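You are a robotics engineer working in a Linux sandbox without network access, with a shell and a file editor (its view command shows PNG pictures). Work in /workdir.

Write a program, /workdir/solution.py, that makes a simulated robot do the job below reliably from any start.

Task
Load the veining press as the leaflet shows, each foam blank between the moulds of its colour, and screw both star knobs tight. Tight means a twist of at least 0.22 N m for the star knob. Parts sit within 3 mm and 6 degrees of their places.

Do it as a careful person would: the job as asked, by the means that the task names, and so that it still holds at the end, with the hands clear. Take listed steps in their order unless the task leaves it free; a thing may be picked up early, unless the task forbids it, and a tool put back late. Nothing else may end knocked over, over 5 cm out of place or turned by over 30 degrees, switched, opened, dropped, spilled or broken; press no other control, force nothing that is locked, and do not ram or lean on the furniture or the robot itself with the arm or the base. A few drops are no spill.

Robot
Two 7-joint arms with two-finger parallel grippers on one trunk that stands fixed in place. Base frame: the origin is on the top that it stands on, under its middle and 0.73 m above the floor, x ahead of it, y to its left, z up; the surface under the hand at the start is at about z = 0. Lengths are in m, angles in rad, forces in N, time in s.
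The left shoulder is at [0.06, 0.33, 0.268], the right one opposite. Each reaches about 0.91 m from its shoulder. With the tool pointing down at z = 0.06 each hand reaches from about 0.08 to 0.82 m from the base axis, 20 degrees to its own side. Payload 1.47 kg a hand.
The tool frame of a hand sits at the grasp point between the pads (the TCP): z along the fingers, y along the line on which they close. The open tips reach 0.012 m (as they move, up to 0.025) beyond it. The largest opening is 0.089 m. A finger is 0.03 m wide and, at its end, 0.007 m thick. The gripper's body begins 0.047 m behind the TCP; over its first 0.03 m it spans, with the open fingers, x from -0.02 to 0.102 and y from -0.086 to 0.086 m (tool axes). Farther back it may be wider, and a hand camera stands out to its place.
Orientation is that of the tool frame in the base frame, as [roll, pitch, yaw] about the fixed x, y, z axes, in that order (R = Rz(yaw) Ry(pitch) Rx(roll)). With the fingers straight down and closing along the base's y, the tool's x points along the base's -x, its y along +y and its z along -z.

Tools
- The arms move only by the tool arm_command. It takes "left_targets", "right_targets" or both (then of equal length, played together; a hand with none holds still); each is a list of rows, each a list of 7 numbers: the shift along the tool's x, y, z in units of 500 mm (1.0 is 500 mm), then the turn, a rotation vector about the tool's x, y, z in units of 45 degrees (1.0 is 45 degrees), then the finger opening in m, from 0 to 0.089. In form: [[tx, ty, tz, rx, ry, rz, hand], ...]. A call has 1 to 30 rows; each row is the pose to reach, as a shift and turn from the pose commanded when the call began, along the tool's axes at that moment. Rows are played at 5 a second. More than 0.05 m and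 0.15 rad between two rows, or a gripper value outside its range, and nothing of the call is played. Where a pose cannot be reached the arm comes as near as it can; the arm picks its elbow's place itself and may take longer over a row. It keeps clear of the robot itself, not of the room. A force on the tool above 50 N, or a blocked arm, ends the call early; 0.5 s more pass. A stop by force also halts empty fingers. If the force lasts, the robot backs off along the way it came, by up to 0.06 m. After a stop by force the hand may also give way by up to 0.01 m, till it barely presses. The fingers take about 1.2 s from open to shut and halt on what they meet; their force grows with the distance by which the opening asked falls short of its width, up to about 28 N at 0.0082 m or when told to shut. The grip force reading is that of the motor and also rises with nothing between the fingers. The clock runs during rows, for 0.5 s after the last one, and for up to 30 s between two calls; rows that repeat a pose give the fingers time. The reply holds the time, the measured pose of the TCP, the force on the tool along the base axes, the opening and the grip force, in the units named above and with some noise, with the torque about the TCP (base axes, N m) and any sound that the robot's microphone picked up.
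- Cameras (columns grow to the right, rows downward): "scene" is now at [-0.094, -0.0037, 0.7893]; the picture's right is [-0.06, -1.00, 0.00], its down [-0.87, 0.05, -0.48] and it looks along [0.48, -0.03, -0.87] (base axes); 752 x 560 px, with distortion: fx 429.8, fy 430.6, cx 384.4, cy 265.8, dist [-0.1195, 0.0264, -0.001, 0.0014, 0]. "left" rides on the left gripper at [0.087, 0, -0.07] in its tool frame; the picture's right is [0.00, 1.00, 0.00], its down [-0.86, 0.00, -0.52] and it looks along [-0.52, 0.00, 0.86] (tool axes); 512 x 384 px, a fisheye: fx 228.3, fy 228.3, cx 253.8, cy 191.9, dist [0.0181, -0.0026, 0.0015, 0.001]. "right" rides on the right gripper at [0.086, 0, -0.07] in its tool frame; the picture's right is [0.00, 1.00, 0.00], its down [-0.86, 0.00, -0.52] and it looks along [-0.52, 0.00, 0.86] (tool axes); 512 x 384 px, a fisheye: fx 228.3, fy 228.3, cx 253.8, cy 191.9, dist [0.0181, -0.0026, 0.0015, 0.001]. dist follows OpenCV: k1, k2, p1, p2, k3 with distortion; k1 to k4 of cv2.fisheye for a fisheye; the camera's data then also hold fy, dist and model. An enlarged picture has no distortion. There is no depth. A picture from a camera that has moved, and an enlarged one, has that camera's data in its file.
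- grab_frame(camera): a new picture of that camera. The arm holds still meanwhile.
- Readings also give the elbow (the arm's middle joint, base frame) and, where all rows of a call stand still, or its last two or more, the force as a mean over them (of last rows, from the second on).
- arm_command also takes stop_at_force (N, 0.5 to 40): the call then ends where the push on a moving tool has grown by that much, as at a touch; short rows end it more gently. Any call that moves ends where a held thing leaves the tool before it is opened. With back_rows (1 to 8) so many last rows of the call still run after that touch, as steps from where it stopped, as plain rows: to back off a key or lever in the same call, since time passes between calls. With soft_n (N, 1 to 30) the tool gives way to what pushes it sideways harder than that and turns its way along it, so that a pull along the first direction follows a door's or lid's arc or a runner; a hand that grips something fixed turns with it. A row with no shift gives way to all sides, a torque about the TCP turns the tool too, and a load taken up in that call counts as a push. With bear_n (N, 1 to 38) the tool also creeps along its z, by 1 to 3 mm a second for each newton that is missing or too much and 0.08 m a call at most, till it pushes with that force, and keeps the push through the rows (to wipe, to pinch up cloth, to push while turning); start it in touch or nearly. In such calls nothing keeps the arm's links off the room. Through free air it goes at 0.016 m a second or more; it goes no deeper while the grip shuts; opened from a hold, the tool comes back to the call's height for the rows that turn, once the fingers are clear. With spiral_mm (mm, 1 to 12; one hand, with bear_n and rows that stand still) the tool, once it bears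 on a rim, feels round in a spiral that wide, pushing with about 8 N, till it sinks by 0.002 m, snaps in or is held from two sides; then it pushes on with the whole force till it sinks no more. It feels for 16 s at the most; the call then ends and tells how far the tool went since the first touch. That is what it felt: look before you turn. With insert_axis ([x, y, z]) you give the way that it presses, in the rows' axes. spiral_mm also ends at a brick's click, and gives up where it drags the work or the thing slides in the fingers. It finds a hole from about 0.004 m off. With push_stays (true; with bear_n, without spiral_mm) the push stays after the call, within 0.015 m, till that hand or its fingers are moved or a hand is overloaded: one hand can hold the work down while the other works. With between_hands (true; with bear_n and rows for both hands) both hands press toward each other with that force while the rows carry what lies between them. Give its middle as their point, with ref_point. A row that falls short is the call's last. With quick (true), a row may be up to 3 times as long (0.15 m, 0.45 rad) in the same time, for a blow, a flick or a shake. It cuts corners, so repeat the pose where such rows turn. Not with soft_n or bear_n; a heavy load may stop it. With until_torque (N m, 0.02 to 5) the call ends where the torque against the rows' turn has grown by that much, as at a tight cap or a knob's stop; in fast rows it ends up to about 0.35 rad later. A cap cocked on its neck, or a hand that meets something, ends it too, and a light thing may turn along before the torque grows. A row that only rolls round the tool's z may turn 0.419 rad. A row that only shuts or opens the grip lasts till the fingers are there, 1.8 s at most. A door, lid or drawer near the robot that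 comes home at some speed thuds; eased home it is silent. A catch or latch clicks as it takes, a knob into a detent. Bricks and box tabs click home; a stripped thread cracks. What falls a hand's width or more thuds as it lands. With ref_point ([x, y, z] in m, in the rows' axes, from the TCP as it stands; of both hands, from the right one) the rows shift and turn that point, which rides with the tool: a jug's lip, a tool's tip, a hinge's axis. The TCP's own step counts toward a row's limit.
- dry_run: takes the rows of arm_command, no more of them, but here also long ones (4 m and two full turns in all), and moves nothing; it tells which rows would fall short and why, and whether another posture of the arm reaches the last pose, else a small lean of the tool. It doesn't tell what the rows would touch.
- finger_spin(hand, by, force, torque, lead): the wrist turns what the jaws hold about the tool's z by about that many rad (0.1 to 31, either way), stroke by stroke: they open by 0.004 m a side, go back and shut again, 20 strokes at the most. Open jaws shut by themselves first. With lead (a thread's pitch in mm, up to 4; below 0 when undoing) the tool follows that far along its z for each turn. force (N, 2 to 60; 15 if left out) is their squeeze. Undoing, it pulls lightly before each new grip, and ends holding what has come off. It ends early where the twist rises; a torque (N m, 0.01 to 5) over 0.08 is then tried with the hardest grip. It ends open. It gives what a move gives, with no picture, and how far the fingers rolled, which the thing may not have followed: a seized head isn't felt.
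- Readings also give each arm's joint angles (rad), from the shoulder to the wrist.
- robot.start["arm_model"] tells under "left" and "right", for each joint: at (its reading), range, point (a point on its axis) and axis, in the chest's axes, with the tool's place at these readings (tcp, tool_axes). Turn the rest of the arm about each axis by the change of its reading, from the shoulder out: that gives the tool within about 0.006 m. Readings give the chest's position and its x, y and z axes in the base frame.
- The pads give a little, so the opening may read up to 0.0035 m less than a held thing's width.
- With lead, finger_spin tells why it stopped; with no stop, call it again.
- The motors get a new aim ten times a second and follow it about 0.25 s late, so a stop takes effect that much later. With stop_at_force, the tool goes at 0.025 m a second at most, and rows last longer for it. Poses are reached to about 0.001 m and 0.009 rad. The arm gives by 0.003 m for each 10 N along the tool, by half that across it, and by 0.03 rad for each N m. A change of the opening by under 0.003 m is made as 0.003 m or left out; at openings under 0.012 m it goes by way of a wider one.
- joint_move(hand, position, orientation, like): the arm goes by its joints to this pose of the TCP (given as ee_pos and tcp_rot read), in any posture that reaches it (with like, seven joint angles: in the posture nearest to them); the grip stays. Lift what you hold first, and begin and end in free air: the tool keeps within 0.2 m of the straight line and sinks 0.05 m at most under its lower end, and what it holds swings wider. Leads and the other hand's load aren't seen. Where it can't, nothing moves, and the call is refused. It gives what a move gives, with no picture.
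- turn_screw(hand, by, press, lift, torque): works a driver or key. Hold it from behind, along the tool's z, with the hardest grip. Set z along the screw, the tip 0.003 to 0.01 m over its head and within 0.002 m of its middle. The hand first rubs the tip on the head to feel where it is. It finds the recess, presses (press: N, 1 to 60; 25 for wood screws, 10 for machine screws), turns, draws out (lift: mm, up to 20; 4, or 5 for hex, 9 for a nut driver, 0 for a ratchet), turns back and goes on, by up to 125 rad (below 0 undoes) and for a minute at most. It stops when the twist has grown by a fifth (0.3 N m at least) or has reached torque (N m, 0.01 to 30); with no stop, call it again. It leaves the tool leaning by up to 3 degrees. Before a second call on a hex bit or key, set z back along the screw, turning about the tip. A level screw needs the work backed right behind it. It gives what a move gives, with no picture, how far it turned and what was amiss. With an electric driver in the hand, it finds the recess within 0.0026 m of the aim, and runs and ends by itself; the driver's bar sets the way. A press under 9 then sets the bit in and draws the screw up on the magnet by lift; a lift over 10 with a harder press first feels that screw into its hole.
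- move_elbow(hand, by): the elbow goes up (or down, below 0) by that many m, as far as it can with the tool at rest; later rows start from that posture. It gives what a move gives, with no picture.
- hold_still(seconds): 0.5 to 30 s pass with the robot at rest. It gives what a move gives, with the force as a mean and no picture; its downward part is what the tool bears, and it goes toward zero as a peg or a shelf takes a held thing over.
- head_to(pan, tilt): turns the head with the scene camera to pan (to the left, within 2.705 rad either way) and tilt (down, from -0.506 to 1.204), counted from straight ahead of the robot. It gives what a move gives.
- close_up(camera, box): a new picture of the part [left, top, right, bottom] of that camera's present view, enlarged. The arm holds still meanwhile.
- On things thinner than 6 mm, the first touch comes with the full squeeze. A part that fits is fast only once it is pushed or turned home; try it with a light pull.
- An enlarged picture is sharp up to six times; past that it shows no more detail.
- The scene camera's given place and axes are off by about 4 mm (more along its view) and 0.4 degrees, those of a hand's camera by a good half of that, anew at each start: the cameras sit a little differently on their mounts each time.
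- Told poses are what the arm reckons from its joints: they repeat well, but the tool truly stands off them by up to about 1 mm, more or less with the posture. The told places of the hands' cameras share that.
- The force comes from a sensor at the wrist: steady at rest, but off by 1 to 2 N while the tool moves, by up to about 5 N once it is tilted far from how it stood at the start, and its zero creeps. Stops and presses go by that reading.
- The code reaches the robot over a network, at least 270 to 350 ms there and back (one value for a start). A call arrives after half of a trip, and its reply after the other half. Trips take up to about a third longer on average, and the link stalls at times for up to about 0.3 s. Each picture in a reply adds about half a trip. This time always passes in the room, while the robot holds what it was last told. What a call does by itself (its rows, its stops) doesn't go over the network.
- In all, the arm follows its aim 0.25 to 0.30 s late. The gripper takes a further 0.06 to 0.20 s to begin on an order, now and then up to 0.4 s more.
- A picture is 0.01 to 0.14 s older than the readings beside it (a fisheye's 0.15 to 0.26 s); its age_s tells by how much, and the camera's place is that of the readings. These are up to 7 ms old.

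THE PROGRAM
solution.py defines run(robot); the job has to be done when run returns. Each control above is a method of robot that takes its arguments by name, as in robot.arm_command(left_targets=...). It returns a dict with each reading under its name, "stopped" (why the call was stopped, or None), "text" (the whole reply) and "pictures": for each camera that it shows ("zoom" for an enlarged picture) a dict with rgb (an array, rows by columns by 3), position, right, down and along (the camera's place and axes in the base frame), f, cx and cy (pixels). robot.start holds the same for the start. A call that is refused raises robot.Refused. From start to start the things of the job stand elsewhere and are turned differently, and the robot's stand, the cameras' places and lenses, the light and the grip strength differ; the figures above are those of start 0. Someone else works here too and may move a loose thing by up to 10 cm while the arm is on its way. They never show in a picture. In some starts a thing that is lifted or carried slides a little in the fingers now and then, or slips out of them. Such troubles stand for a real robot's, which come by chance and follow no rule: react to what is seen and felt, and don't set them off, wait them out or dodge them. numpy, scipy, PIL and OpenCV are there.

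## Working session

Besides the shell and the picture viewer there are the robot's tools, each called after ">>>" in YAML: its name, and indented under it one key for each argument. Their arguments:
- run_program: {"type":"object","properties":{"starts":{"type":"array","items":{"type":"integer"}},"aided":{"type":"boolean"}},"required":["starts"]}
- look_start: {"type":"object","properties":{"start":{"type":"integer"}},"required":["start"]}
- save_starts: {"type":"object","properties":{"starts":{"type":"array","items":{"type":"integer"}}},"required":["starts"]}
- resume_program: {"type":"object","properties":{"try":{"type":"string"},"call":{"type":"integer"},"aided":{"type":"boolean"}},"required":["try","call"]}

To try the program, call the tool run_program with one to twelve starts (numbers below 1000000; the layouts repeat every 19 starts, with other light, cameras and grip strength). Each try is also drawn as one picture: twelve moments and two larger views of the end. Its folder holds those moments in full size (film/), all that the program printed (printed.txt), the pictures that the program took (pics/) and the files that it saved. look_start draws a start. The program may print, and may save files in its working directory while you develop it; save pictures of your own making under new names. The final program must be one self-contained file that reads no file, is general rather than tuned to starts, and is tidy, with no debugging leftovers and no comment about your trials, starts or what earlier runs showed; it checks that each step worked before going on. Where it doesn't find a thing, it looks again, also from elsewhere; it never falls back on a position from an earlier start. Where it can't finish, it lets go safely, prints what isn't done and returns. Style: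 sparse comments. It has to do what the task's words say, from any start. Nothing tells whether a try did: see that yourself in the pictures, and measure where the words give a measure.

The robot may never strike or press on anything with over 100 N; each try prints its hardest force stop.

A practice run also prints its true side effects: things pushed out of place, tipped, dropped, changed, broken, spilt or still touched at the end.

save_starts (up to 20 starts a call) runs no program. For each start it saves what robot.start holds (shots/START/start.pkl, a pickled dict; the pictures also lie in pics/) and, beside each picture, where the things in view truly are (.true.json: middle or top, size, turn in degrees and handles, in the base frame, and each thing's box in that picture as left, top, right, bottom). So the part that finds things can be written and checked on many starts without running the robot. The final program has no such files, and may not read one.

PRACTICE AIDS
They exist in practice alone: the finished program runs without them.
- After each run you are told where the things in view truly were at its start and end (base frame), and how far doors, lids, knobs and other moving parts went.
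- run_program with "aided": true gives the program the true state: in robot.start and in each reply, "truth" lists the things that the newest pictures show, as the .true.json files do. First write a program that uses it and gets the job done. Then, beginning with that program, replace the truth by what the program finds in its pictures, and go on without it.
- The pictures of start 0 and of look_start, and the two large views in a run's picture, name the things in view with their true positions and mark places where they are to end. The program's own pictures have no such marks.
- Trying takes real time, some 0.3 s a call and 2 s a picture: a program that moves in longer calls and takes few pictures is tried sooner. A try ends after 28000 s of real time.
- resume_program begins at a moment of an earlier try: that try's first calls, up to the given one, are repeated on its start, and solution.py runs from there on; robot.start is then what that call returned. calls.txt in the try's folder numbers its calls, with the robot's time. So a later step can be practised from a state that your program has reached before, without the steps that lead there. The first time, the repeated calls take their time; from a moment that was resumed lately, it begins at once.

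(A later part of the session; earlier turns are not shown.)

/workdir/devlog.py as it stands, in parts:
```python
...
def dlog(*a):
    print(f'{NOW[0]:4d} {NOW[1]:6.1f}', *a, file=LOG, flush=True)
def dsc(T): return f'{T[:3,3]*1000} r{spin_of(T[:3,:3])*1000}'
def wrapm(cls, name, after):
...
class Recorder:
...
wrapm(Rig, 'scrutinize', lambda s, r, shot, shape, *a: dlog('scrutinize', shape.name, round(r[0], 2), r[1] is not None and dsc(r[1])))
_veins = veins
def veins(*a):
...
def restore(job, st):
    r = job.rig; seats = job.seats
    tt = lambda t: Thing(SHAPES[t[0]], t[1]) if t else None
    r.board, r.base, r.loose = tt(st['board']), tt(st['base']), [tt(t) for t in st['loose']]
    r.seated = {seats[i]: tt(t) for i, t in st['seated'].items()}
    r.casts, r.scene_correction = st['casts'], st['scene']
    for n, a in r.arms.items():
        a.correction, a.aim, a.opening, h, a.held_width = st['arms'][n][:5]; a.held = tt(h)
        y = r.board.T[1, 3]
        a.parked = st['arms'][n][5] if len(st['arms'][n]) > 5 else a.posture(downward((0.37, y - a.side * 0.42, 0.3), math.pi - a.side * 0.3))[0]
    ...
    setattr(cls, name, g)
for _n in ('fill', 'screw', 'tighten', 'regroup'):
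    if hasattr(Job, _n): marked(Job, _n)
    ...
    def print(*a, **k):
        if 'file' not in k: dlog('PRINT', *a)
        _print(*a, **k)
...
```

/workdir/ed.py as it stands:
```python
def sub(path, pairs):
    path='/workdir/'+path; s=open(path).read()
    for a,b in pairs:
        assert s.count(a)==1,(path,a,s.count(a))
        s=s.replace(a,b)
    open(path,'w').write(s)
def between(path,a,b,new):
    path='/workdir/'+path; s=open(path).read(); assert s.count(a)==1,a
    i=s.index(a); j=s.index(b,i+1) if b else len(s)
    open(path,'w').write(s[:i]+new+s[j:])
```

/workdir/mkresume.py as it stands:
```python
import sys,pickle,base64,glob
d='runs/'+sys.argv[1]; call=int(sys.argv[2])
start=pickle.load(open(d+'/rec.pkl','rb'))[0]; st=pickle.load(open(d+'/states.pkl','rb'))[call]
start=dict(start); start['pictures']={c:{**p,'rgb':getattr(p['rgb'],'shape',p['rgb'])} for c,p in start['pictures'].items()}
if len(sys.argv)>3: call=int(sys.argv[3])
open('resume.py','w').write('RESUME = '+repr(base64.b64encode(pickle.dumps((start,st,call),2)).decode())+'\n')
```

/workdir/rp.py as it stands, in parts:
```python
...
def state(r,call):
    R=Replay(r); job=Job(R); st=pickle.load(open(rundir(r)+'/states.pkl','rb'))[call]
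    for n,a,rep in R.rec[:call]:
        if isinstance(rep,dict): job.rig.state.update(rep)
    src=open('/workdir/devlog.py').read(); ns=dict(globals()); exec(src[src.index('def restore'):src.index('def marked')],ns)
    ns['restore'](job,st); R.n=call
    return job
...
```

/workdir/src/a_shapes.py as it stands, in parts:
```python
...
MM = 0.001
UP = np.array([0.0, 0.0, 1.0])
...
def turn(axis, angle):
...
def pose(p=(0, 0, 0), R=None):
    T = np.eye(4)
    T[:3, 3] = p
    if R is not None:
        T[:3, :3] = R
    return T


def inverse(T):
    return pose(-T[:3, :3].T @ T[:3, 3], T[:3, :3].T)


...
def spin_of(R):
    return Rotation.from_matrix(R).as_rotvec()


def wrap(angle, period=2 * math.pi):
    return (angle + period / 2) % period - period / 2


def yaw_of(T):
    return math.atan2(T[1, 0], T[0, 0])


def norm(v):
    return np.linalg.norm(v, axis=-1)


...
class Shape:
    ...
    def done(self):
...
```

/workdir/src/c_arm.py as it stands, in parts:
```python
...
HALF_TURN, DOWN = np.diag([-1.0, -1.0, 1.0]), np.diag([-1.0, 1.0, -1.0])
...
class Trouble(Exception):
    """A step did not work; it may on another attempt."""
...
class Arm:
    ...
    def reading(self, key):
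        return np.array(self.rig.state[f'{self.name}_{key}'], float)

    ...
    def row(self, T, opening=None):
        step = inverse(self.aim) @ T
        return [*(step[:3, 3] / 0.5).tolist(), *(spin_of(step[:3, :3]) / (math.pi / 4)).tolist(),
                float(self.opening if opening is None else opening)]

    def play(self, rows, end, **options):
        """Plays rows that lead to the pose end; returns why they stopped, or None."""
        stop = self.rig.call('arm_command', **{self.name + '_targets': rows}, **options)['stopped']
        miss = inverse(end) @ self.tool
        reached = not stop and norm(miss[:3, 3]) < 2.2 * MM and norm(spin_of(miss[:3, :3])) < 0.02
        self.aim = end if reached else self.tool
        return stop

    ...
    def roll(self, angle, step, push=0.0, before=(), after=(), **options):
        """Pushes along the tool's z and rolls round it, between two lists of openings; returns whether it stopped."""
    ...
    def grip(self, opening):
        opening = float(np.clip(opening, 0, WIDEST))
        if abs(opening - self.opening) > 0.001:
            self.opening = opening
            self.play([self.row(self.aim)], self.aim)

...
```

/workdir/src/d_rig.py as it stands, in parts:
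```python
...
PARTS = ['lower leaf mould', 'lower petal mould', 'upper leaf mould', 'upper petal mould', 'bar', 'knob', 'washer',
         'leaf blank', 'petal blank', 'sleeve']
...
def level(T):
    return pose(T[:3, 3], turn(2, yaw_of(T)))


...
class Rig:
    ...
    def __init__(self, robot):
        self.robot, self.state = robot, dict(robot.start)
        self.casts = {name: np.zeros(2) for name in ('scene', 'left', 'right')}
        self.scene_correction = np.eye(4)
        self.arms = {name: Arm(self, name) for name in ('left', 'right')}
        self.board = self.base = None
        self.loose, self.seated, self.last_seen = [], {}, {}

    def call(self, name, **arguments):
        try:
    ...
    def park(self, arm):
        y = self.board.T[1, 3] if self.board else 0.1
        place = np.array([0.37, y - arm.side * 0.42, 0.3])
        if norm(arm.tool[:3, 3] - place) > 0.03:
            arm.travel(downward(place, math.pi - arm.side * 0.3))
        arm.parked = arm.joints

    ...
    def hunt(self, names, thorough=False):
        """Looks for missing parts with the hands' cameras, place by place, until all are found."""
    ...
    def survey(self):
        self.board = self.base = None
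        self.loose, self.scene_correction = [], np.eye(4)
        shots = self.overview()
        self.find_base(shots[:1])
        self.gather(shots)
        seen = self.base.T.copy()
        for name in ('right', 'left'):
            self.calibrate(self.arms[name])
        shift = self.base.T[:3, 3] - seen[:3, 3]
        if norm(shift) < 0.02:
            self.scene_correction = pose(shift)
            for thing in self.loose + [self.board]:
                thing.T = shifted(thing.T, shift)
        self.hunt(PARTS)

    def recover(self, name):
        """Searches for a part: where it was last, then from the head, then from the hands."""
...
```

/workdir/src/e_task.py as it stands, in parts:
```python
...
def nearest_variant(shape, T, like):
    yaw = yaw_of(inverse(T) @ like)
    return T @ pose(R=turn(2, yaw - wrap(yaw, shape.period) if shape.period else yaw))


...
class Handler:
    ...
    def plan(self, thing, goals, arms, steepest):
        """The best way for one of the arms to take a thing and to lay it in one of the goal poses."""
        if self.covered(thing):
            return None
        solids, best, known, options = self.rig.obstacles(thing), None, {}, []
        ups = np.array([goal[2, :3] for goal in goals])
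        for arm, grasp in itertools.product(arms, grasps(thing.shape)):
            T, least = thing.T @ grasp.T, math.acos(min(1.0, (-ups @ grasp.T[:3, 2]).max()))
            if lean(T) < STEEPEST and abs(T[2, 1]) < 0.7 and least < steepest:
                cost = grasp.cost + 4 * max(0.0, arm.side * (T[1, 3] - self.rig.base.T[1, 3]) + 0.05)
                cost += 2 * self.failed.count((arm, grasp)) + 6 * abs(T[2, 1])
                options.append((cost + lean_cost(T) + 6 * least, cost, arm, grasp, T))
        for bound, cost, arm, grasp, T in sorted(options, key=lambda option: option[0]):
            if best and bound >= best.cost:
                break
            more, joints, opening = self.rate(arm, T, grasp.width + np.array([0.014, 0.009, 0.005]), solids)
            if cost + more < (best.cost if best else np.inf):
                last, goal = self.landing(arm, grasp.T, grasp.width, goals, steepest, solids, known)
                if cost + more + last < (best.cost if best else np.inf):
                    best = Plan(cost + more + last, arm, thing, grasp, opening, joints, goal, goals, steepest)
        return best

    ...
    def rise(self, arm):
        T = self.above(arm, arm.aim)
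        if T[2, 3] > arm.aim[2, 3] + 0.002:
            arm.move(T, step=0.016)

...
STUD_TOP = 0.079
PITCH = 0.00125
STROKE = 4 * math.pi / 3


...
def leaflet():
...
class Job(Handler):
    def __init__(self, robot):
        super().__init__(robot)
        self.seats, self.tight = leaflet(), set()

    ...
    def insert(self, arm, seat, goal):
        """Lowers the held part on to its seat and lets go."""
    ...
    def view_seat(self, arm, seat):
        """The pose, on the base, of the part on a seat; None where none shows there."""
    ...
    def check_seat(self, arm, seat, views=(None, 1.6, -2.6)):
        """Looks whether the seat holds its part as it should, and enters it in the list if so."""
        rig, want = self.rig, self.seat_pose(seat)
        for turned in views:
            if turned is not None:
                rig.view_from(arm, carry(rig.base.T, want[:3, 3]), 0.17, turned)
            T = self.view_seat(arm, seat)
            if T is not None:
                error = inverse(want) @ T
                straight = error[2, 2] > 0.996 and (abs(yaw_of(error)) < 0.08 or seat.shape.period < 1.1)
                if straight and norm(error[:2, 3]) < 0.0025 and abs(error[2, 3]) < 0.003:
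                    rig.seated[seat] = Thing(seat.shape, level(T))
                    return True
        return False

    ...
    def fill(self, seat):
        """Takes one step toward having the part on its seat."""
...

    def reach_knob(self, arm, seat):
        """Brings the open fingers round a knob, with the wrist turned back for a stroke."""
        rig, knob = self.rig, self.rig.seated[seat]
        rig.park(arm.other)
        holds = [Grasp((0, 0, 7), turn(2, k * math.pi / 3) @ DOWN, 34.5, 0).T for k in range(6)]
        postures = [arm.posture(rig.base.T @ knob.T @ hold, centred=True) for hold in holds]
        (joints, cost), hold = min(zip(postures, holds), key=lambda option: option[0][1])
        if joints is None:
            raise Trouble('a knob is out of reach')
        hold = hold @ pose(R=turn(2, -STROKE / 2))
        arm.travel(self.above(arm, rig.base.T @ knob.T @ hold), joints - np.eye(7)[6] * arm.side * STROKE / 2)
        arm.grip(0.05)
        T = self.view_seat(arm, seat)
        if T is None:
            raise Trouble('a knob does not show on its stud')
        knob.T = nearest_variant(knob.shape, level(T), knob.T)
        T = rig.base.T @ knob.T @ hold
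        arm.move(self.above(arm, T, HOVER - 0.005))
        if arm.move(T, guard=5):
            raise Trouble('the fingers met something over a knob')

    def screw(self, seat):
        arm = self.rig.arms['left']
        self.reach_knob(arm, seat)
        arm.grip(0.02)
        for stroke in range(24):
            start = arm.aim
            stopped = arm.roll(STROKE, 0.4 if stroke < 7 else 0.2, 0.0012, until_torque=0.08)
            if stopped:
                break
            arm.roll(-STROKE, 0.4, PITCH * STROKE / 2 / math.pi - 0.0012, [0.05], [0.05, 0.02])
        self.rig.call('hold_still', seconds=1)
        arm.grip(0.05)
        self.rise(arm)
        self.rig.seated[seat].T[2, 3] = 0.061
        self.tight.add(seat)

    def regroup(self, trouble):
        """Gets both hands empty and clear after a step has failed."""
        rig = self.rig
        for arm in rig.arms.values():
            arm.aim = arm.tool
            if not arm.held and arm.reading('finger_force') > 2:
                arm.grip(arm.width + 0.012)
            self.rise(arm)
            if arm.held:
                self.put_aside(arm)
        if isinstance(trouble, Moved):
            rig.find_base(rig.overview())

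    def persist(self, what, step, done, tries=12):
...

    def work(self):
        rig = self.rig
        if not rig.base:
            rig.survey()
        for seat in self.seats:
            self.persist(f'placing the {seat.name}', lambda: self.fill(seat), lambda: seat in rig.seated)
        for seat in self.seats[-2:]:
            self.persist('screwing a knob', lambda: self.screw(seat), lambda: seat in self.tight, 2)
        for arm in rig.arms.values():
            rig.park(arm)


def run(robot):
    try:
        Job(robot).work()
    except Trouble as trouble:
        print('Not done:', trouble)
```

```bash
cd /workdir && cat > /tmp/e.py <<'E'
import sys; sys.path.insert(0,'/workdir')
from ed import *
between('src/e_task.py','    def screw(self, seat):','    def regroup(self','''    def run_down(self, arm, knob):
        """Turns a knob stroke by stroke; returns whether it came to a stop."""
        strokes = (knob.T[2, 3] - KNOB_DOWN) / SINK
        for stroke in range(round(strokes) + 3):
            if abs(arm.width - 0.034) > 0.004:
                raise Trouble('the fingers missed a knob')
            start = arm.aim
            stopped = arm.roll(STROKE, 0.4 if stroke < strokes - 2 else 0.2, 0.0012, until_torque=0.08)
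            turned = wrap(yaw_of(inverse(start) @ arm.aim) - STROKE / 2) + STROKE / 2
            sunk = min(SINK * turned / STROKE, max(0.0, knob.T[2, 3] - KNOB_DOWN))
            knob.T = knob.T @ pose(-sunk * UP, turn(2, -turned))
            back = round(turned / STAR) * STAR
            if back > 0:
                arm.roll(-back, 0.4, sunk - (start[2, 3] - arm.aim[2, 3]), [0.05], [0.05, 0.0])
            if stopped:
                return True
        return False

    def tighten(self, arm, idle):
        """Turns on in small steps; returns whether the twist that tells a tight knob was felt."""
        for _ in range(26):
            arm.roll(0.045, 0.4, after=[0.0] * 2)
            if arm.reading('moment')[2] - idle > TWIST:
                arm.play([arm.row(arm.aim)] * 3, arm.aim)
                if arm.reading('moment')[2] - idle > 0.9 * TWIST:
                    return True
        return False

    def screw(self, seat):
        """Screws a knob down and tight, and sees that it then sits on its washer."""
        arm, knob = self.rig.arms['left'], self.rig.seated[seat]
        self.reach_knob(arm, seat)
        idle = arm.reading('moment')[2]
        arm.grip(0.0)
        tight = self.run_down(arm, knob) and self.tighten(arm, idle)
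        arm.grip(0.05)
        self.rise(arm)
        self.measure_knob(arm, seat)
        if tight and knob.T[2, 3] > KNOB_DOWN + 0.0018:
            raise Trouble('a knob has stuck short of its washer')
        if tight:
            self.tight.append(seat)

''')
sub('src/e_task.py',[
("""PITCH = 0.00125
STROKE = 4 * math.pi / 3
""","""KNOB_DOWN = 0.061
STAR, STROKE = math.pi / 3, 4 * math.pi / 3
SINK = 1.25 * MM * STROKE / (2 * math.pi)
TWIST = 0.37  # N m, well over the 0.22 asked for
"""),
("self.seats, self.tight = leaflet(), set()","self.seats, self.tight = leaflet(), []"),
("""        T = self.view_seat(arm, seat)
        if T is None:
            raise Trouble('a knob does not show on its stud')
        knob.T = nearest_variant(knob.shape, level(T), knob.T)
        T = rig""","""        self.measure_knob(arm, seat)
        T = rig"""),
("""    def reach_knob(self""","""    def measure_knob(self, arm, seat):
        knob, T = self.rig.seated[seat], self.view_seat(arm, seat)
        if T is None:
            raise Trouble('a knob does not show on its stud')
        knob.T = nearest_variant(knob.shape, level(T), knob.T)

    def reach_knob(self"""),
("turn(2, k * math.pi / 3) @ DOWN, 34.5","turn(2, k * STAR) @ DOWN, 34.5"),
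("cost += 2 * self.failed.count((arm, grasp)) + 6 * abs(T[2, 1])\n","cost += 2 * self.failed.count((arm, grasp)) + 6 * abs(T[2, 1])\n                cost += 0.4 * norm(spin_of(T[:3, :3] @ arm.aim[:3, :3].T))\n"),
])
between('src/e_task.py','    def work(self):',None,'''    def work(self):
        rig = self.rig
        self.persist('finding the press', rig.survey, lambda: rig.surveyed, 4)
        for seat in self.seats:
            self.persist(f'placing the {seat.name}', lambda: self.fill(seat), lambda: seat in rig.seated)
        first, second = self.seats[-2:]
        for seat in (first, second, first):
            count = self.tight.count(seat)
            self.persist('screwing a knob', lambda: self.screw(seat), lambda: self.tight.count(seat) > count, 6)

    def finish(self):
        """Leaves the hands empty and clear, and tells what is not done."""
        with suppress(Trouble):
            self.regroup(None)
        for arm in self.rig.arms.values():
            with suppress(Trouble):
                self.rig.park(arm)
        left = [f'placing the {seat.name}' for seat in self.seats if seat not in self.rig.seated]
        left += ['tightening a knob' for seat in self.seats[-2:] if seat not in self.tight]
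        print('Not done: ' + ', '.join(left) if left else 'The press is loaded and both knobs are tight.')


def run(robot):
    job = Job(robot)
    try:
        job.work()
    except Trouble as trouble:
        print('Gave up', trouble)
    job.finish()
''')
sub('src/d_rig.py',[
("""        self.board = self.base = None
        self.loose, self.seated, self.last_seen = [], {}, {}
""","""        self.board = self.base = None
        self.loose, self.seated, self.last_seen = [], {}, {}
        self.surveyed = False
"""),
("        self.hunt(PARTS)\n","        self.hunt(PARTS)\n        self.surveyed = True\n")])
sub('devlog.py',[("    r.casts, r.scene_correction = st['casts'], st['scene']","    r.casts, r.scene_correction = st['casts'], st['scene']; r.surveyed = True"),
("_veins = veins","wrapm(Job, 'measure_knob', lambda s, r, arm, seat: dlog('knob', dsc(s.rig.seated[seat].T)))\nwrapm(Job, 'tighten', lambda s, r, arm, idle: dlog('TIGHT', r, idle, arm.reading('moment')))\n_veins = veins"),
("('fill', 'screw', 'tighten', 'regroup')","('fill', 'screw', 'regroup')")])
E
python /tmp/e.py && ./build.sh devlog.py && python -c "import solution"
```

```text
(no output)
```

>>> run_program:
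  starts: [0,2,4,5,6,8,9,10,15,12]

```text
start 0: the program ran to its end; ended at 502 s after 249 calls; force stops 0; side effects: none; picture: runs/012_start0/film.png
truly, at the start (base frame, m): lower leaf mould middle [0.301, 0.334, 0.015], turned 72.0 degrees; leaf blank middle [0.289, 0.19, 0.017], turned -90.0 degrees; upper leaf mould middle [0.284, 0.252, 0.016], turned -69.0 degrees; stop sleeve middle [0.231, 0.102, 0.022], turned -166.0 degrees; thick washer middle [0.289, -0.255, 0.017], turned -90.0 degrees; lower petal mould middle [0.389, 0.355, 0.015], turned -90.0 degrees; petal blank middle [0.389, 0.19, 0.017], turned -90.0 degrees; upper petal mould middle [0.389, 0.27, 0.016], turned -90.0 degrees; stop sleeve middle [0.196, 0.034, 0.016], turned 8.0 degrees; thick washer middle [0.389, -0.255, 0.017], turned -90.0 degrees; press bar middle [0.482, -0.086, 0.021], turned -91.0 degrees; star knob middle [0.272, -0.322, 0.016], turned 60.0 degrees; star knob middle [0.381, -0.332, 0.016], turned 61.0 degrees; press project board middle [0.374, 0.0, 0.009], turned -90.0 degrees; press base middle [0.334, 0.0, 0.046], turned -90.0 degrees; press leaflet middle [0.644, -0.055, 0.133], turned -90.0 degrees
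truly, at the end (base frame, m): lower leaf mould middle [0.335, 0.037, 0.027], turned -90.0 degrees; leaf blank middle [0.335, 0.036, 0.03], turned -90.0 degrees; upper leaf mould middle [0.335, 0.038, 0.041], turned -90.0 degrees; stop sleeve middle [0.334, 0.095, 0.034], turned 112.0 degrees; thick washer middle [0.289, -0.255, 0.017], turned -90.0 degrees; lower petal mould middle [0.335, -0.037, 0.027], turned -90.0 degrees; petal blank middle [0.336, -0.037, 0.03], turned -90.0 degrees; upper petal mould middle [0.335, -0.037, 0.041], turned -90.0 degrees; stop sleeve middle [0.334, -0.095, 0.034], turned 90.0 degrees; thick washer middle [0.389, -0.255, 0.017], turned -90.0 degrees; press bar middle [0.459, -0.267, 0.012], turned 90.0 degrees; star knob middle [0.272, -0.322, 0.016], turned 60.0 degrees; star knob middle [0.381, -0.332, 0.016], turned 61.0 degrees
placing the bar: the press base is not where it was
placing the bar: the bar slipped out
placing the bar: the press base is not in sight
placing the bar: the press base is not in sight
placing the bar: the press base is not in sight
placing the bar: the press base is not in sight
placing the bar: the press base is not in sight
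placing the bar: the press base is not in sight
placing the bar: the press base is not in sight
placing the bar: the press base is not in sight
placing the bar: the press base is not in sight
placing the bar: the press base is not in sight
Gave up placing the bar
Not done: placing the bar, placing the washer, placing the washer, placing the knob, placing the knob, tightening a knob, tightening a knob
calls 249 time 371.8 cpu 162

start 2: the program ran to its end; ended at 107 s after 52 calls; force stops 0; side effects: press leaf lower is still touched; picture: runs/012_start2/film.png
truly, at the start (base frame, m): lower leaf mould middle [0.246, 0.319, 0.015], turned -104.0 degrees; leaf blank middle [0.239, 0.14, 0.017], turned -90.0 degrees; upper leaf mould middle [0.239, 0.22, 0.016], turned -90.0 degrees; stop sleeve middle [0.211, -0.467, 0.016], turned 100.0 degrees; thick washer middle [0.239, -0.305, 0.017], turned -90.0 degrees; lower petal mould middle [0.349, 0.314, 0.015], turned -132.0 degrees; petal blank middle [0.339, 0.14, 0.017], turned -90.0 degrees; upper petal mould middle [0.339, 0.22, 0.016], turned -90.0 degrees; stop sleeve middle [0.185, -0.341, 0.022], turned -150.0 degrees; thick washer middle [0.339, -0.305, 0.017], turned -90.0 degrees; press bar middle [0.413, -0.229, 0.017], turned -104.0 degrees; star knob middle [0.239, -0.39, 0.016], turned -90.0 degrees; star knob middle [0.332, -0.397, 0.016], turned 170.0 degrees; press leaflet middle [0.592, -0.089, 0.133], turned -90.0 degrees; press project board middle [0.324, -0.05, 0.009], turned -90.0 degrees; press base middle [0.284, -0.05, 0.046], turned -90.0 degrees
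truly, at the end (base frame, m): lower leaf mould middle [0.246, 0.319, 0.12], turned -104.0 degrees; leaf blank middle [0.239, 0.14, 0.017], turned -90.0 degrees; upper leaf mould middle [0.239, 0.22, 0.016], turned -90.0 degrees; stop sleeve middle [0.211, -0.467, 0.016], turned 100.0 degrees; thick washer middle [0.239, -0.305, 0.017], turned -90.0 degrees; lower petal mould middle [0.349, 0.314, 0.015], turned -132.0 degrees; petal blank middle [0.339, 0.14, 0.017], turned -90.0 degrees; upper petal mould middle [0.339, 0.22, 0.016], turned -90.0 degrees; stop sleeve middle [0.185, -0.341, 0.022], turned -150.0 degrees; thick washer middle [0.339, -0.305, 0.017], turned -90.0 degrees; press bar middle [0.413, -0.229, 0.017], turned -104.0 degrees; star knob middle [0.239, -0.39, 0.016], turned -90.0 degrees; star knob middle [0.332, -0.397, 0.016], turned 170.0 degrees; press base middle [0.284, -0.05, 0.046], turned -90.0 degrees; press project board middle [0.324, -0.05, 0.009], turned -90.0 degrees
placing the lower leaf mould: there is no clear way
placing the lower leaf mould: there is no clear way
placing the lower leaf mould: joint_move was refused: it found no way there; nothing moved
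placing the lower leaf mould: joint_move was refused: it found no way there; nothing moved
placing the lower leaf mould: joint_move was refused: it found no way there; nothing moved
placing the lower leaf mould: joint_move was refused: it found no way there; nothing moved
placing the lower leaf mould: joint_move was refused: it found no way there; nothing moved
placing the lower leaf mould: joint_move was refused: it found no way there; nothing moved
placing the lower leaf mould: joint_move was refused: it found no way there; nothing moved
placing the lower leaf mould: joint_move was refused: it found no way there; nothing moved
placing the lower leaf mould: joint_move was refused: it found no way there; nothing moved
placing the lower leaf mould: joint_move was refused: it found no way there; nothing moved
Gave up placing the lower leaf mould
Not done: placing the lower leaf mould, placing the lower petal mould, placing the leaf blank, placing the petal blank, placing the upper leaf mould, placing the upper petal mould, placing the sleeve, placing the sleeve, placing the bar, placing the washer, placing the washer, placing the knob, placing the knob, tightening a knob, tightening a knob
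calls 52 time 97.0 cpu 32

start 4: the program ran to its end; ended at 125 s after 61 calls; force stops 0; side effects: press leaf lower is still touched; picture: runs/012_start4/film.png
truly, at the start (base frame, m): lower leaf mould middle [0.224, 0.458, 0.015], turned 149.0 degrees; leaf blank middle [0.239, 0.29, 0.017], turned -90.0 degrees; upper leaf mould middle [0.239, 0.37, 0.016], turned -90.0 degrees; stop sleeve middle [0.368, 0.013, 0.022], turned 103.0 degrees; thick washer middle [0.239, -0.155, 0.017], turned -90.0 degrees; lower petal mould middle [0.339, 0.455, 0.015], turned -90.0 degrees; petal blank middle [0.339, 0.29, 0.017], turned -90.0 degrees; upper petal mould middle [0.353, 0.37, 0.016], turned 130.0 degrees; stop sleeve middle [0.208, -0.196, 0.022], turned -169.0 degrees; thick washer middle [0.339, -0.155, 0.017], turned -90.0 degrees; press bar middle [0.429, 0.1, 0.022], turned -90.0 degrees; star knob middle [0.239, -0.24, 0.016], turned -90.0 degrees; star knob middle [0.356, -0.241, 0.016], turned -19.0 degrees; press leaflet middle [0.589, 0.1, 0.133], turned -90.0 degrees; press project board middle [0.324, 0.1, 0.009], turned -90.0 degrees; press base middle [0.284, 0.1, 0.046], turned -90.0 degrees
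truly, at the end (base frame, m): lower leaf mould middle [0.225, 0.459, 0.12], turned 149.0 degrees; leaf blank middle [0.239, 0.29, 0.017], turned -90.0 degrees; upper leaf mould middle [0.239, 0.37, 0.016], turned -90.0 degrees; stop sleeve middle [0.368, 0.013, 0.022], turned 103.0 degrees; thick washer middle [0.239, -0.155, 0.017], turned -90.0 degrees; lower petal mould middle [0.339, 0.455, 0.015], turned -90.0 degrees; petal blank middle [0.339, 0.29, 0.017], turned -90.0 degrees; upper petal mould middle [0.353, 0.37, 0.016], turned 130.0 degrees; stop sleeve middle [0.208, -0.196, 0.022], turned -169.0 degrees; thick washer middle [0.339, -0.155, 0.017], turned -90.0 degrees; press bar middle [0.429, 0.1, 0.022], turned -90.0 degrees; star knob middle [0.239, -0.24, 0.016], turned -90.0 degrees; star knob middle [0.356, -0.241, 0.016], turned -19.0 degrees; press base middle [0.284, 0.1, 0.046], turned -90.0 degrees; press project board middle [0.324, 0.1, 0.009], turned -90.0 degrees
placing the lower leaf mould: joint_move was refused: it found no way there; nothing moved
placing the lower leaf mould: joint_move was refused: it found no way there; nothing moved
placing the lower leaf mould: joint_move was refused: it found no way there; nothing moved
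placing the lower leaf mould: joint_move was refused: it found no way there; nothing moved
placing the lower leaf mould: joint_move was refused: it found no way there; nothing moved
placing the lower leaf mould: joint_move was refused: it found no way there; nothing moved
placing the lower leaf mould: joint_move was refused: it found no way there; nothing moved
placing the lower leaf mould: joint_move was refused: it found no way there; nothing moved
placing the lower leaf mould: joint_move was refused: it found no way there; nothing moved
placing the lower leaf mould: joint_move was refused: it found no way there; nothing moved
placing the lower leaf mould: joint_move was refused: it found no way there; nothing moved
placing the lower leaf mould: joint_move was refused: it found no way there; nothing moved
Gave up placing the lower leaf mould
Not done: placing the lower leaf mould, placing the lower petal mould, placing the leaf blank, placing the petal blank, placing the upper leaf mould, placing the upper petal mould, placing the sleeve, placing the sleeve, placing the bar, placing the washer, placing the washer, placing the knob, placing the knob, tightening a knob, tightening a knob
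calls 61 time 114.4 cpu 36

start 5: the program ran to its end; ended at 122 s after 62 calls; force stops 0; side effects: press leaf lower is still touched; picture: runs/012_start5/film.png
truly, at the start (base frame, m): lower leaf mould middle [0.239, 0.405, 0.015], turned -90.0 degrees; leaf blank middle [0.239, 0.24, 0.017], turned -90.0 degrees; upper leaf mould middle [0.239, 0.32, 0.016], turned -90.0 degrees; stop sleeve middle [0.389, -0.262, 0.022], turned -160.0 degrees; thick washer middle [0.239, -0.205, 0.017], turned -90.0 degrees; lower petal mould middle [0.339, 0.405, 0.015], turned -90.0 degrees; petal blank middle [0.339, 0.24, 0.017], turned -90.0 degrees; upper petal mould middle [0.355, 0.322, 0.016], turned 134.0 degrees; stop sleeve middle [0.197, -0.037, 0.022], turned -162.0 degrees; thick washer middle [0.339, -0.205, 0.017], turned -90.0 degrees; press bar middle [0.418, 0.013, 0.022], turned 81.0 degrees; star knob middle [0.239, -0.29, 0.016], turned -90.0 degrees; star knob middle [0.339, -0.29, 0.016], turned -90.0 degrees; press leaflet middle [0.596, 0.033, 0.133], turned -89.0 degrees; press project board middle [0.324, 0.05, 0.009], turned -90.0 degrees; press base middle [0.284, 0.05, 0.046], turned -90.0 degrees
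truly, at the end (base frame, m): lower leaf mould middle [0.239, 0.405, 0.121], turned -90.0 degrees; leaf blank middle [0.239, 0.24, 0.017], turned -90.0 degrees; upper leaf mould middle [0.239, 0.32, 0.016], turned -90.0 degrees; stop sleeve middle [0.389, -0.262, 0.022], turned -160.0 degrees; thick washer middle [0.239, -0.205, 0.017], turned -90.0 degrees; lower petal mould middle [0.339, 0.405, 0.015], turned -90.0 degrees; petal blank middle [0.339, 0.24, 0.017], turned -90.0 degrees; upper petal mould middle [0.355, 0.322, 0.016], turned 134.0 degrees; stop sleeve middle [0.197, -0.037, 0.022], turned -162.0 degrees; thick washer middle [0.339, -0.205, 0.017], turned -90.0 degrees; press bar middle [0.418, 0.013, 0.022], turned 81.0 degrees; star knob middle [0.239, -0.29, 0.016], turned -90.0 degrees; star knob middle [0.339, -0.29, 0.016], turned -90.0 degrees; press base middle [0.284, 0.05, 0.046], turned -90.0 degrees; press project board middle [0.324, 0.05, 0.009], turned -90.0 degrees
placing the lower leaf mould: joint_move was refused: it found no way there; nothing moved
placing the lower leaf mould: joint_move was refused: it found no way there; nothing moved
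placing the lower leaf mould: joint_move was refused: it found no way there; nothing moved
placing the lower leaf mould: joint_move was refused: it found no way there; nothing moved
placing the lower leaf mould: joint_move was refused: it found no way there; nothing moved
placing the lower leaf mould: joint_move was refused: it found no way there; nothing moved
placing the lower leaf mould: joint_move was refused: it found no way there; nothing moved
placing the lower leaf mould: joint_move was refused: it found no way there; nothing moved
placing the lower leaf mould: joint_move was refused: it found no way there; nothing moved
placing the lower leaf mould: joint_move was refused: it found no way there; nothing moved
placing the lower leaf mould: joint_move was refused: it found no way there; nothing moved
placing the lower leaf mould: joint_move was refused: it found no way there; nothing moved
Gave up placing the lower leaf mould
Not done: placing the lower leaf mould, placing the lower petal mould, placing the leaf blank, placing the petal blank, placing the upper leaf mould, placing the upper petal mould, placing the sleeve, placing the sleeve, placing the bar, placing the washer, placing the washer, placing the knob, placing the knob, tightening a knob, tightening a knob
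calls 62 time 111.4 cpu 37

start 6: the program ran to its end; ended at 476 s after 289 calls; force stops 0; side effects: press knob is still touched; picture: runs/012_start6/film.png
truly, at the start (base frame, m): lower leaf mould middle [0.289, 0.455, 0.015], turned -90.0 degrees; leaf blank middle [0.289, 0.29, 0.017], turned -90.0 degrees; upper leaf mould middle [0.294, 0.379, 0.016], turned -23.0 degrees; stop sleeve middle [0.353, -0.13, 0.022], turned 79.0 degrees; thick washer middle [0.289, -0.155, 0.017], turned -90.0 degrees; lower petal mould middle [0.408, 0.447, 0.015], turned 17.0 degrees; petal blank middle [0.389, 0.29, 0.017], turned -90.0 degrees; upper petal mould middle [0.389, 0.37, 0.016], turned -90.0 degrees; stop sleeve middle [0.23, 0.206, 0.022], turned -150.0 degrees; thick washer middle [0.389, -0.155, 0.017], turned -90.0 degrees; press bar middle [0.223, 0.009, 0.012], turned -84.0 degrees; star knob middle [0.289, -0.24, 0.016], turned -90.0 degrees; star knob middle [0.389, -0.24, 0.016], turned -90.0 degrees; press base middle [0.334, 0.1, 0.046], turned -90.0 degrees; press project board middle [0.374, 0.1, 0.009], turned -90.0 degrees; press leaflet middle [0.639, 0.1, 0.133], turned -90.0 degrees
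truly, at the end (base frame, m): lower leaf mould middle [0.334, 0.137, 0.027], turned -90.0 degrees; leaf blank middle [0.334, 0.138, 0.03], turned -90.0 degrees; upper leaf mould middle [0.335, 0.138, 0.041], turned -89.0 degrees; stop sleeve middle [0.334, 0.195, 0.034], turned -151.0 degrees; thick washer middle [0.286, -0.16, 0.016], turned -88.0 degrees; lower petal mould middle [0.334, 0.063, 0.027], turned -90.0 degrees; petal blank middle [0.336, 0.062, 0.03], turned -90.0 degrees; upper petal mould middle [0.335, 0.063, 0.04], turned -90.0 degrees; stop sleeve middle [0.334, 0.005, 0.034], turned 120.0 degrees; thick washer middle [0.334, 0.196, 0.065], turned -27.0 degrees; press bar middle [0.334, 0.101, 0.056], turned -90.0 degrees; star knob middle [0.37, -0.318, 0.279], turned -107.0 degrees; star knob middle [0.389, -0.24, 0.016], turned -90.0 degrees
placing the upper leaf mould: the fingers missed the upper leaf mould
placing the upper leaf mould: the upper leaf mould is not where it was
placing the sleeve: there is no clear way
placing the washer: the fingers missed the washer
placing the washer: the washer is not where it was
placing the washer: there is no clear way
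placing the washer: there is no clear way
placing the washer: there is no clear way
placing the washer: there is no clear way
placing the washer: there is no clear way
placing the washer: there is no clear way
placing the washer: there is no clear way
placing the washer: there is no clear way
placing the washer: there is no clear way
Gave up placing the washer
Not done: placing the washer, placing the knob, placing the knob, tightening a knob, tightening a knob
calls 289 time 475.7 cpu 45

start 8: the program ran to its end; ended at 134 s after 63 calls; force stops 0; side effects: press leaf lower is still touched; picture: runs/012_start8/film.png
truly, at the start (base frame, m): lower leaf mould middle [0.239, 0.455, 0.015], turned -90.0 degrees; leaf blank middle [0.239, 0.29, 0.017], turned -90.0 degrees; upper leaf mould middle [0.239, 0.37, 0.016], turned -90.0 degrees; stop sleeve middle [0.202, 0.067, 0.022], turned 48.0 degrees; thick washer middle [0.239, -0.155, 0.017], turned -90.0 degrees; lower petal mould middle [0.339, 0.455, 0.015], turned -90.0 degrees; petal blank middle [0.341, 0.287, 0.017], turned -93.0 degrees; upper petal mould middle [0.339, 0.37, 0.016], turned -90.0 degrees; stop sleeve middle [0.459, -0.182, 0.022], turned -84.0 degrees; thick washer middle [0.339, -0.155, 0.017], turned -90.0 degrees; press bar middle [0.383, 0.209, 0.023], turned -84.0 degrees; star knob middle [0.239, -0.257, 0.016], turned -139.0 degrees; star knob middle [0.339, -0.24, 0.016], turned -90.0 degrees; press leaflet middle [0.6, 0.104, 0.133], turned -91.0 degrees; press project board middle [0.324, 0.1, 0.009], turned -90.0 degrees; press base middle [0.284, 0.1, 0.046], turned -90.0 degrees
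truly, at the end (base frame, m): lower leaf mould middle [0.241, 0.454, 0.121], turned -90.0 degrees; leaf blank middle [0.239, 0.29, 0.017], turned -90.0 degrees; upper leaf mould middle [0.239, 0.37, 0.016], turned -90.0 degrees; stop sleeve middle [0.202, 0.067, 0.022], turned 49.0 degrees; thick washer middle [0.239, -0.155, 0.017], turned -90.0 degrees; lower petal mould middle [0.339, 0.455, 0.015], turned -90.0 degrees; petal blank middle [0.426, 0.3, 0.019], turned -97.0 degrees; upper petal mould middle [0.339, 0.37, 0.016], turned -90.0 degrees; stop sleeve middle [0.459, -0.182, 0.022], turned -84.0 degrees; thick washer middle [0.339, -0.155, 0.017], turned -90.0 degrees; press bar middle [0.386, 0.21, 0.018], turned -88.0 degrees; star knob middle [0.239, -0.257, 0.016], turned -139.0 degrees; star knob middle [0.339, -0.24, 0.016], turned -90.0 degrees; press base middle [0.284, 0.1, 0.046], turned -90.0 degrees; press project board middle [0.324, 0.1, 0.009], turned -90.0 degrees
placing the lower leaf mould: joint_move was refused: it found no way there; nothing moved
placing the lower leaf mould: joint_move was refused: it found no way there; nothing moved
placing the lower leaf mould: joint_move was refused: it found no way there; nothing moved
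placing the lower leaf mould: joint_move was refused: it found no way there; nothing moved
placing the lower leaf mould: joint_move was refused: it found no way there; nothing moved
placing the lower leaf mould: joint_move was refused: it found no way there; nothing moved
placing the lower leaf mould: joint_move was refused: it found no way there; nothing moved
placing the lower leaf mould: joint_move was refused: it found no way there; nothing moved
placing the lower leaf mould: joint_move was refused: it found no way there; nothing moved
placing the lower leaf mould: joint_move was refused: it found no way there; nothing moved
placing the lower leaf mould: joint_move was refused: it found no way there; nothing moved
placing the lower leaf mould: joint_move was refused: it found no way there; nothing moved
Gave up placing the lower leaf mould
Not done: placing the lower leaf mould, placing the lower petal mould, placing the leaf blank, placing the petal blank, placing the upper leaf mould, placing the upper petal mould, placing the sleeve, placing the sleeve, placing the bar, placing the washer, placing the washer, placing the knob, placing the knob, tightening a knob, tightening a knob
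calls 63 time 122.2 cpu 37

start 9: the program ran to its end; ended at 801 s after 412 calls; force stops 0; side effects: none; picture: runs/012_start9/film.png
truly, at the start (base frame, m): lower leaf mould middle [0.282, 0.295, 0.015], turned 87.0 degrees; leaf blank middle [0.289, 0.14, 0.017], turned -90.0 degrees; upper leaf mould middle [0.289, 0.22, 0.016], turned -90.0 degrees; stop sleeve middle [0.242, -0.283, 0.022], turned -126.0 degrees; thick washer middle [0.289, -0.305, 0.017], turned -90.0 degrees; lower petal mould middle [0.389, 0.305, 0.015], turned -90.0 degrees; petal blank middle [0.389, 0.14, 0.017], turned -90.0 degrees; upper petal mould middle [0.389, 0.22, 0.016], turned -90.0 degrees; stop sleeve middle [0.35, -0.229, 0.022], turned 33.0 degrees; thick washer middle [0.389, -0.305, 0.017], turned -90.0 degrees; press bar middle [0.467, -0.255, 0.012], turned -88.0 degrees; star knob middle [0.289, -0.39, 0.016], turned -90.0 degrees; star knob middle [0.376, -0.373, 0.016], turned -169.0 degrees; press base middle [0.334, -0.05, 0.046], turned -90.0 degrees; press project board middle [0.374, -0.05, 0.009], turned -90.0 degrees; press leaflet middle [0.639, -0.05, 0.133], turned -90.0 degrees
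truly, at the end (base frame, m): lower leaf mould middle [0.334, -0.014, 0.027], turned -91.0 degrees; leaf blank middle [0.335, -0.014, 0.03], turned -88.0 degrees; upper leaf mould middle [0.334, -0.013, 0.041], turned -91.0 degrees; stop sleeve middle [0.333, -0.145, 0.034], turned 109.0 degrees; thick washer middle [0.332, -0.145, 0.065], turned 145.0 degrees; lower petal mould middle [0.333, -0.088, 0.027], turned -90.0 degrees; petal blank middle [0.334, -0.089, 0.03], turned -90.0 degrees; upper petal mould middle [0.333, -0.088, 0.041], turned -90.0 degrees; stop sleeve middle [0.334, 0.044, 0.034], turned -150.0 degrees; thick washer middle [0.334, 0.045, 0.065], turned -83.0 degrees; press bar middle [0.334, -0.051, 0.056], turned 90.0 degrees; star knob middle [0.333, -0.146, 0.077], turned -54.0 degrees; star knob middle [0.334, 0.044, 0.077], turned 8.0 degrees
placing the lower leaf mould: there is no clear way
placing the washer: the fingers missed the washer
The press is loaded and both knobs are tight.
calls 412 time 801.3 cpu 41

start 10: the program ran to its end; ended at 934 s after 476 calls; force stops 0; side effects: none; picture: runs/012_start10/film.png
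truly, at the start (base frame, m): lower leaf mould middle [0.289, 0.455, 0.015], turned -90.0 degrees; leaf blank middle [0.289, 0.29, 0.017], turned -90.0 degrees; upper leaf mould middle [0.289, 0.37, 0.016], turned -90.0 degrees; stop sleeve middle [0.217, 0.17, 0.022], turned 55.0 degrees; thick washer middle [0.289, -0.155, 0.017], turned -90.0 degrees; lower petal mould middle [0.394, 0.472, 0.015], turned -134.0 degrees; petal blank middle [0.389, 0.29, 0.017], turned -90.0 degrees; upper petal mould middle [0.389, 0.37, 0.016], turned -90.0 degrees; stop sleeve middle [0.517, -0.173, 0.022], turned -6.0 degrees; thick washer middle [0.389, -0.155, 0.017], turned -90.0 degrees; press bar middle [0.436, 0.015, 0.018], turned 95.0 degrees; star knob middle [0.289, -0.24, 0.016], turned -90.0 degrees; star knob middle [0.389, -0.24, 0.016], turned -90.0 degrees; press leaflet middle [0.653, 0.104, 0.133], turned -90.0 degrees; press project board middle [0.374, 0.1, 0.009], turned -90.0 degrees; press base middle [0.334, 0.1, 0.046], turned -90.0 degrees
truly, at the end (base frame, m): lower leaf mould middle [0.333, 0.137, 0.027], turned -90.0 degrees; leaf blank middle [0.334, 0.138, 0.03], turned -89.0 degrees; upper leaf mould middle [0.334, 0.138, 0.041], turned -90.0 degrees; stop sleeve middle [0.334, 0.195, 0.034], turned -106.0 degrees; thick washer middle [0.332, 0.005, 0.065], turned 52.0 degrees; lower petal mould middle [0.333, 0.062, 0.027], turned -90.0 degrees; petal blank middle [0.334, 0.062, 0.03], turned -89.0 degrees; upper petal mould middle [0.334, 0.062, 0.04], turned -89.0 degrees; stop sleeve middle [0.332, 0.005, 0.034], turned -98.0 degrees; thick washer middle [0.334, 0.195, 0.065], turned -4.0 degrees; press bar middle [0.333, 0.1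, 0.056], turned -91.0 degrees; star knob middle [0.332, 0.005, 0.077], turned -110.0 degrees; star knob middle [0.334, 0.195, 0.077], turned 124.0 degrees
The press is loaded and both knobs are tight.
calls 476 time 933.5 cpu 51

start 15: the program ran to its end; ended at 426 s after 236 calls; force stops 0; side effects: none; picture: runs/012_start15/film.png
truly, at the start (base frame, m): lower leaf mould middle [0.289, 0.405, 0.015], turned -90.0 degrees; leaf blank middle [0.289, 0.24, 0.017], turned -90.0 degrees; upper leaf mould middle [0.289, 0.32, 0.016], turned -90.0 degrees; stop sleeve middle [0.196, -0.232, 0.008], turned -89.0 degrees; thick washer middle [0.289, -0.205, 0.017], turned -90.0 degrees; lower petal mould middle [0.375, 0.406, 0.015], turned -172.0 degrees; petal blank middle [0.389, 0.24, 0.017], turned -90.0 degrees; upper petal mould middle [0.389, 0.32, 0.016], turned -90.0 degrees; stop sleeve middle [0.236, -0.132, 0.022], turned -137.0 degrees; thick washer middle [0.389, -0.205, 0.017], turned -90.0 degrees; press bar middle [0.486, -0.061, 0.02], turned 86.0 degrees; star knob middle [0.3, -0.265, 0.016], turned -112.0 degrees; star knob middle [0.39, -0.281, 0.016], turned -130.0 degrees; press base middle [0.334, 0.05, 0.046], turned -90.0 degrees; press leaflet middle [0.647, 0.014, 0.133], turned -89.0 degrees; press project board middle [0.374, 0.05, 0.009], turned -90.0 degrees
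truly, at the end (base frame, m): lower leaf mould middle [0.334, 0.087, 0.027], turned -90.0 degrees; leaf blank middle [0.333, 0.087, 0.03], turned -90.0 degrees; upper leaf mould middle [0.334, 0.088, 0.04], turned -90.0 degrees; stop sleeve middle [0.196, -0.232, 0.008], turned -89.0 degrees; thick washer middle [0.289, -0.205, 0.017], turned -90.0 degrees; lower petal mould middle [0.334, 0.013, 0.027], turned -90.0 degrees; petal blank middle [0.336, 0.013, 0.03], turned -89.0 degrees; upper petal mould middle [0.334, 0.013, 0.041], turned -90.0 degrees; stop sleeve middle [0.334, 0.145, 0.034], turned -103.0 degrees; thick washer middle [0.389, -0.205, 0.017], turned -90.0 degrees; press bar middle [0.486, -0.061, 0.02], turned 86.0 degrees; star knob middle [0.3, -0.265, 0.016], turned -112.0 degrees; star knob middle [0.39, -0.281, 0.016], turned -130.0 degrees
placing the sleeve: the sleeve cannot be taken
placing the sleeve: the sleeve cannot be taken
placing the sleeve: the sleeve cannot be taken
placing the sleeve: the sleeve cannot be taken
placing the sleeve: the sleeve cannot be taken
placing the sleeve: the sleeve cannot be taken
Gave up placing the sleeve
Not done: placing the sleeve, placing the bar, placing the washer, placing the washer, placing the knob, placing the knob, tightening a knob, tightening a knob
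calls 236 time 424.0 cpu 71

start 12: the program ran to its end; ended at 128 s after 62 calls; force stops 0; side effects: press leaf lower is still touched; picture: runs/012_start12/film.png
truly, at the start (base frame, m): lower leaf mould middle [0.225, 0.407, 0.015], turned 110.0 degrees; leaf blank middle [0.239, 0.24, 0.017], turned -90.0 degrees; upper leaf mould middle [0.239, 0.32, 0.016], turned -90.0 degrees; stop sleeve middle [0.236, -0.367, 0.016], turned -73.0 degrees; thick washer middle [0.239, -0.205, 0.017], turned -90.0 degrees; lower petal mould middle [0.339, 0.405, 0.015], turned -90.0 degrees; petal blank middle [0.339, 0.24, 0.017], turned -90.0 degrees; upper petal mould middle [0.339, 0.32, 0.016], turned -90.0 degrees; stop sleeve middle [0.189, -0.193, 0.022], turned 98.0 degrees; thick washer middle [0.339, -0.205, 0.017], turned -90.0 degrees; press bar middle [0.426, 0.366, 0.012], turned -92.0 degrees; star knob middle [0.224, -0.295, 0.016], turned 154.0 degrees; star knob middle [0.348, -0.278, 0.016], turned -139.0 degrees; press leaflet middle [0.589, 0.05, 0.133], turned -90.0 degrees; press base middle [0.284, 0.05, 0.046], turned -90.0 degrees; press project board middle [0.324, 0.05, 0.009], turned -90.0 degrees
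truly, at the end (base frame, m): lower leaf mould middle [0.225, 0.407, 0.121], turned 110.0 degrees; leaf blank middle [0.239, 0.24, 0.017], turned -90.0 degrees; upper leaf mould middle [0.239, 0.32, 0.016], turned -90.0 degrees; stop sleeve middle [0.236, -0.367, 0.016], turned -73.0 degrees; thick washer middle [0.239, -0.205, 0.017], turned -90.0 degrees; lower petal mould middle [0.339, 0.405, 0.015], turned -90.0 degrees; petal blank middle [0.339, 0.24, 0.017], turned -90.0 degrees; upper petal mould middle [0.339, 0.32, 0.016], turned -90.0 degrees; stop sleeve middle [0.189, -0.193, 0.022], turned 98.0 degrees; thick washer middle [0.339, -0.205, 0.017], turned -90.0 degrees; press bar middle [0.426, 0.366, 0.012], turned -92.0 degrees; star knob middle [0.224, -0.295, 0.016], turned 154.0 degrees; star knob middle [0.348, -0.278, 0.016], turned -139.0 degrees; press base middle [0.284, 0.05, 0.046], turned -90.0 degrees; press project board middle [0.324, 0.05, 0.009], turned -90.0 degrees
placing the lower leaf mould: joint_move was refused: it found no way there; nothing moved
placing the lower leaf mould: joint_move was refused: it found no way there; nothing moved
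placing the lower leaf mould: joint_move was refused: it found no way there; nothing moved
placing the lower leaf mould: joint_move was refused: it found no way there; nothing moved
placing the lower leaf mould: joint_move was refused: it found no way there; nothing moved
placing the lower leaf mould: joint_move was refused: it found no way there; nothing moved
placing the lower leaf mould: joint_move was refused: it found no way there; nothing moved
placing the lower leaf mould: joint_move was refused: it found no way there; nothing moved
placing the lower leaf mould: joint_move was refused: it found no way there; nothing moved
placing the lower leaf mould: joint_move was refused: it found no way there; nothing moved
placing the lower leaf mould: joint_move was refused: it found no way there; nothing moved
placing the lower leaf mould: joint_move was refused: it found no way there; nothing moved
Gave up placing the lower leaf mould
Not done: placing the lower leaf mould, placing the lower petal mould, placing the leaf blank, placing the petal blank, placing the upper leaf mould, placing the upper petal mould, placing the sleeve, placing the sleeve, placing the bar, placing the washer, placing the washer, placing the knob, placing the knob, tightening a knob, tightening a knob
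calls 62 time 116.0 cpu 37
```

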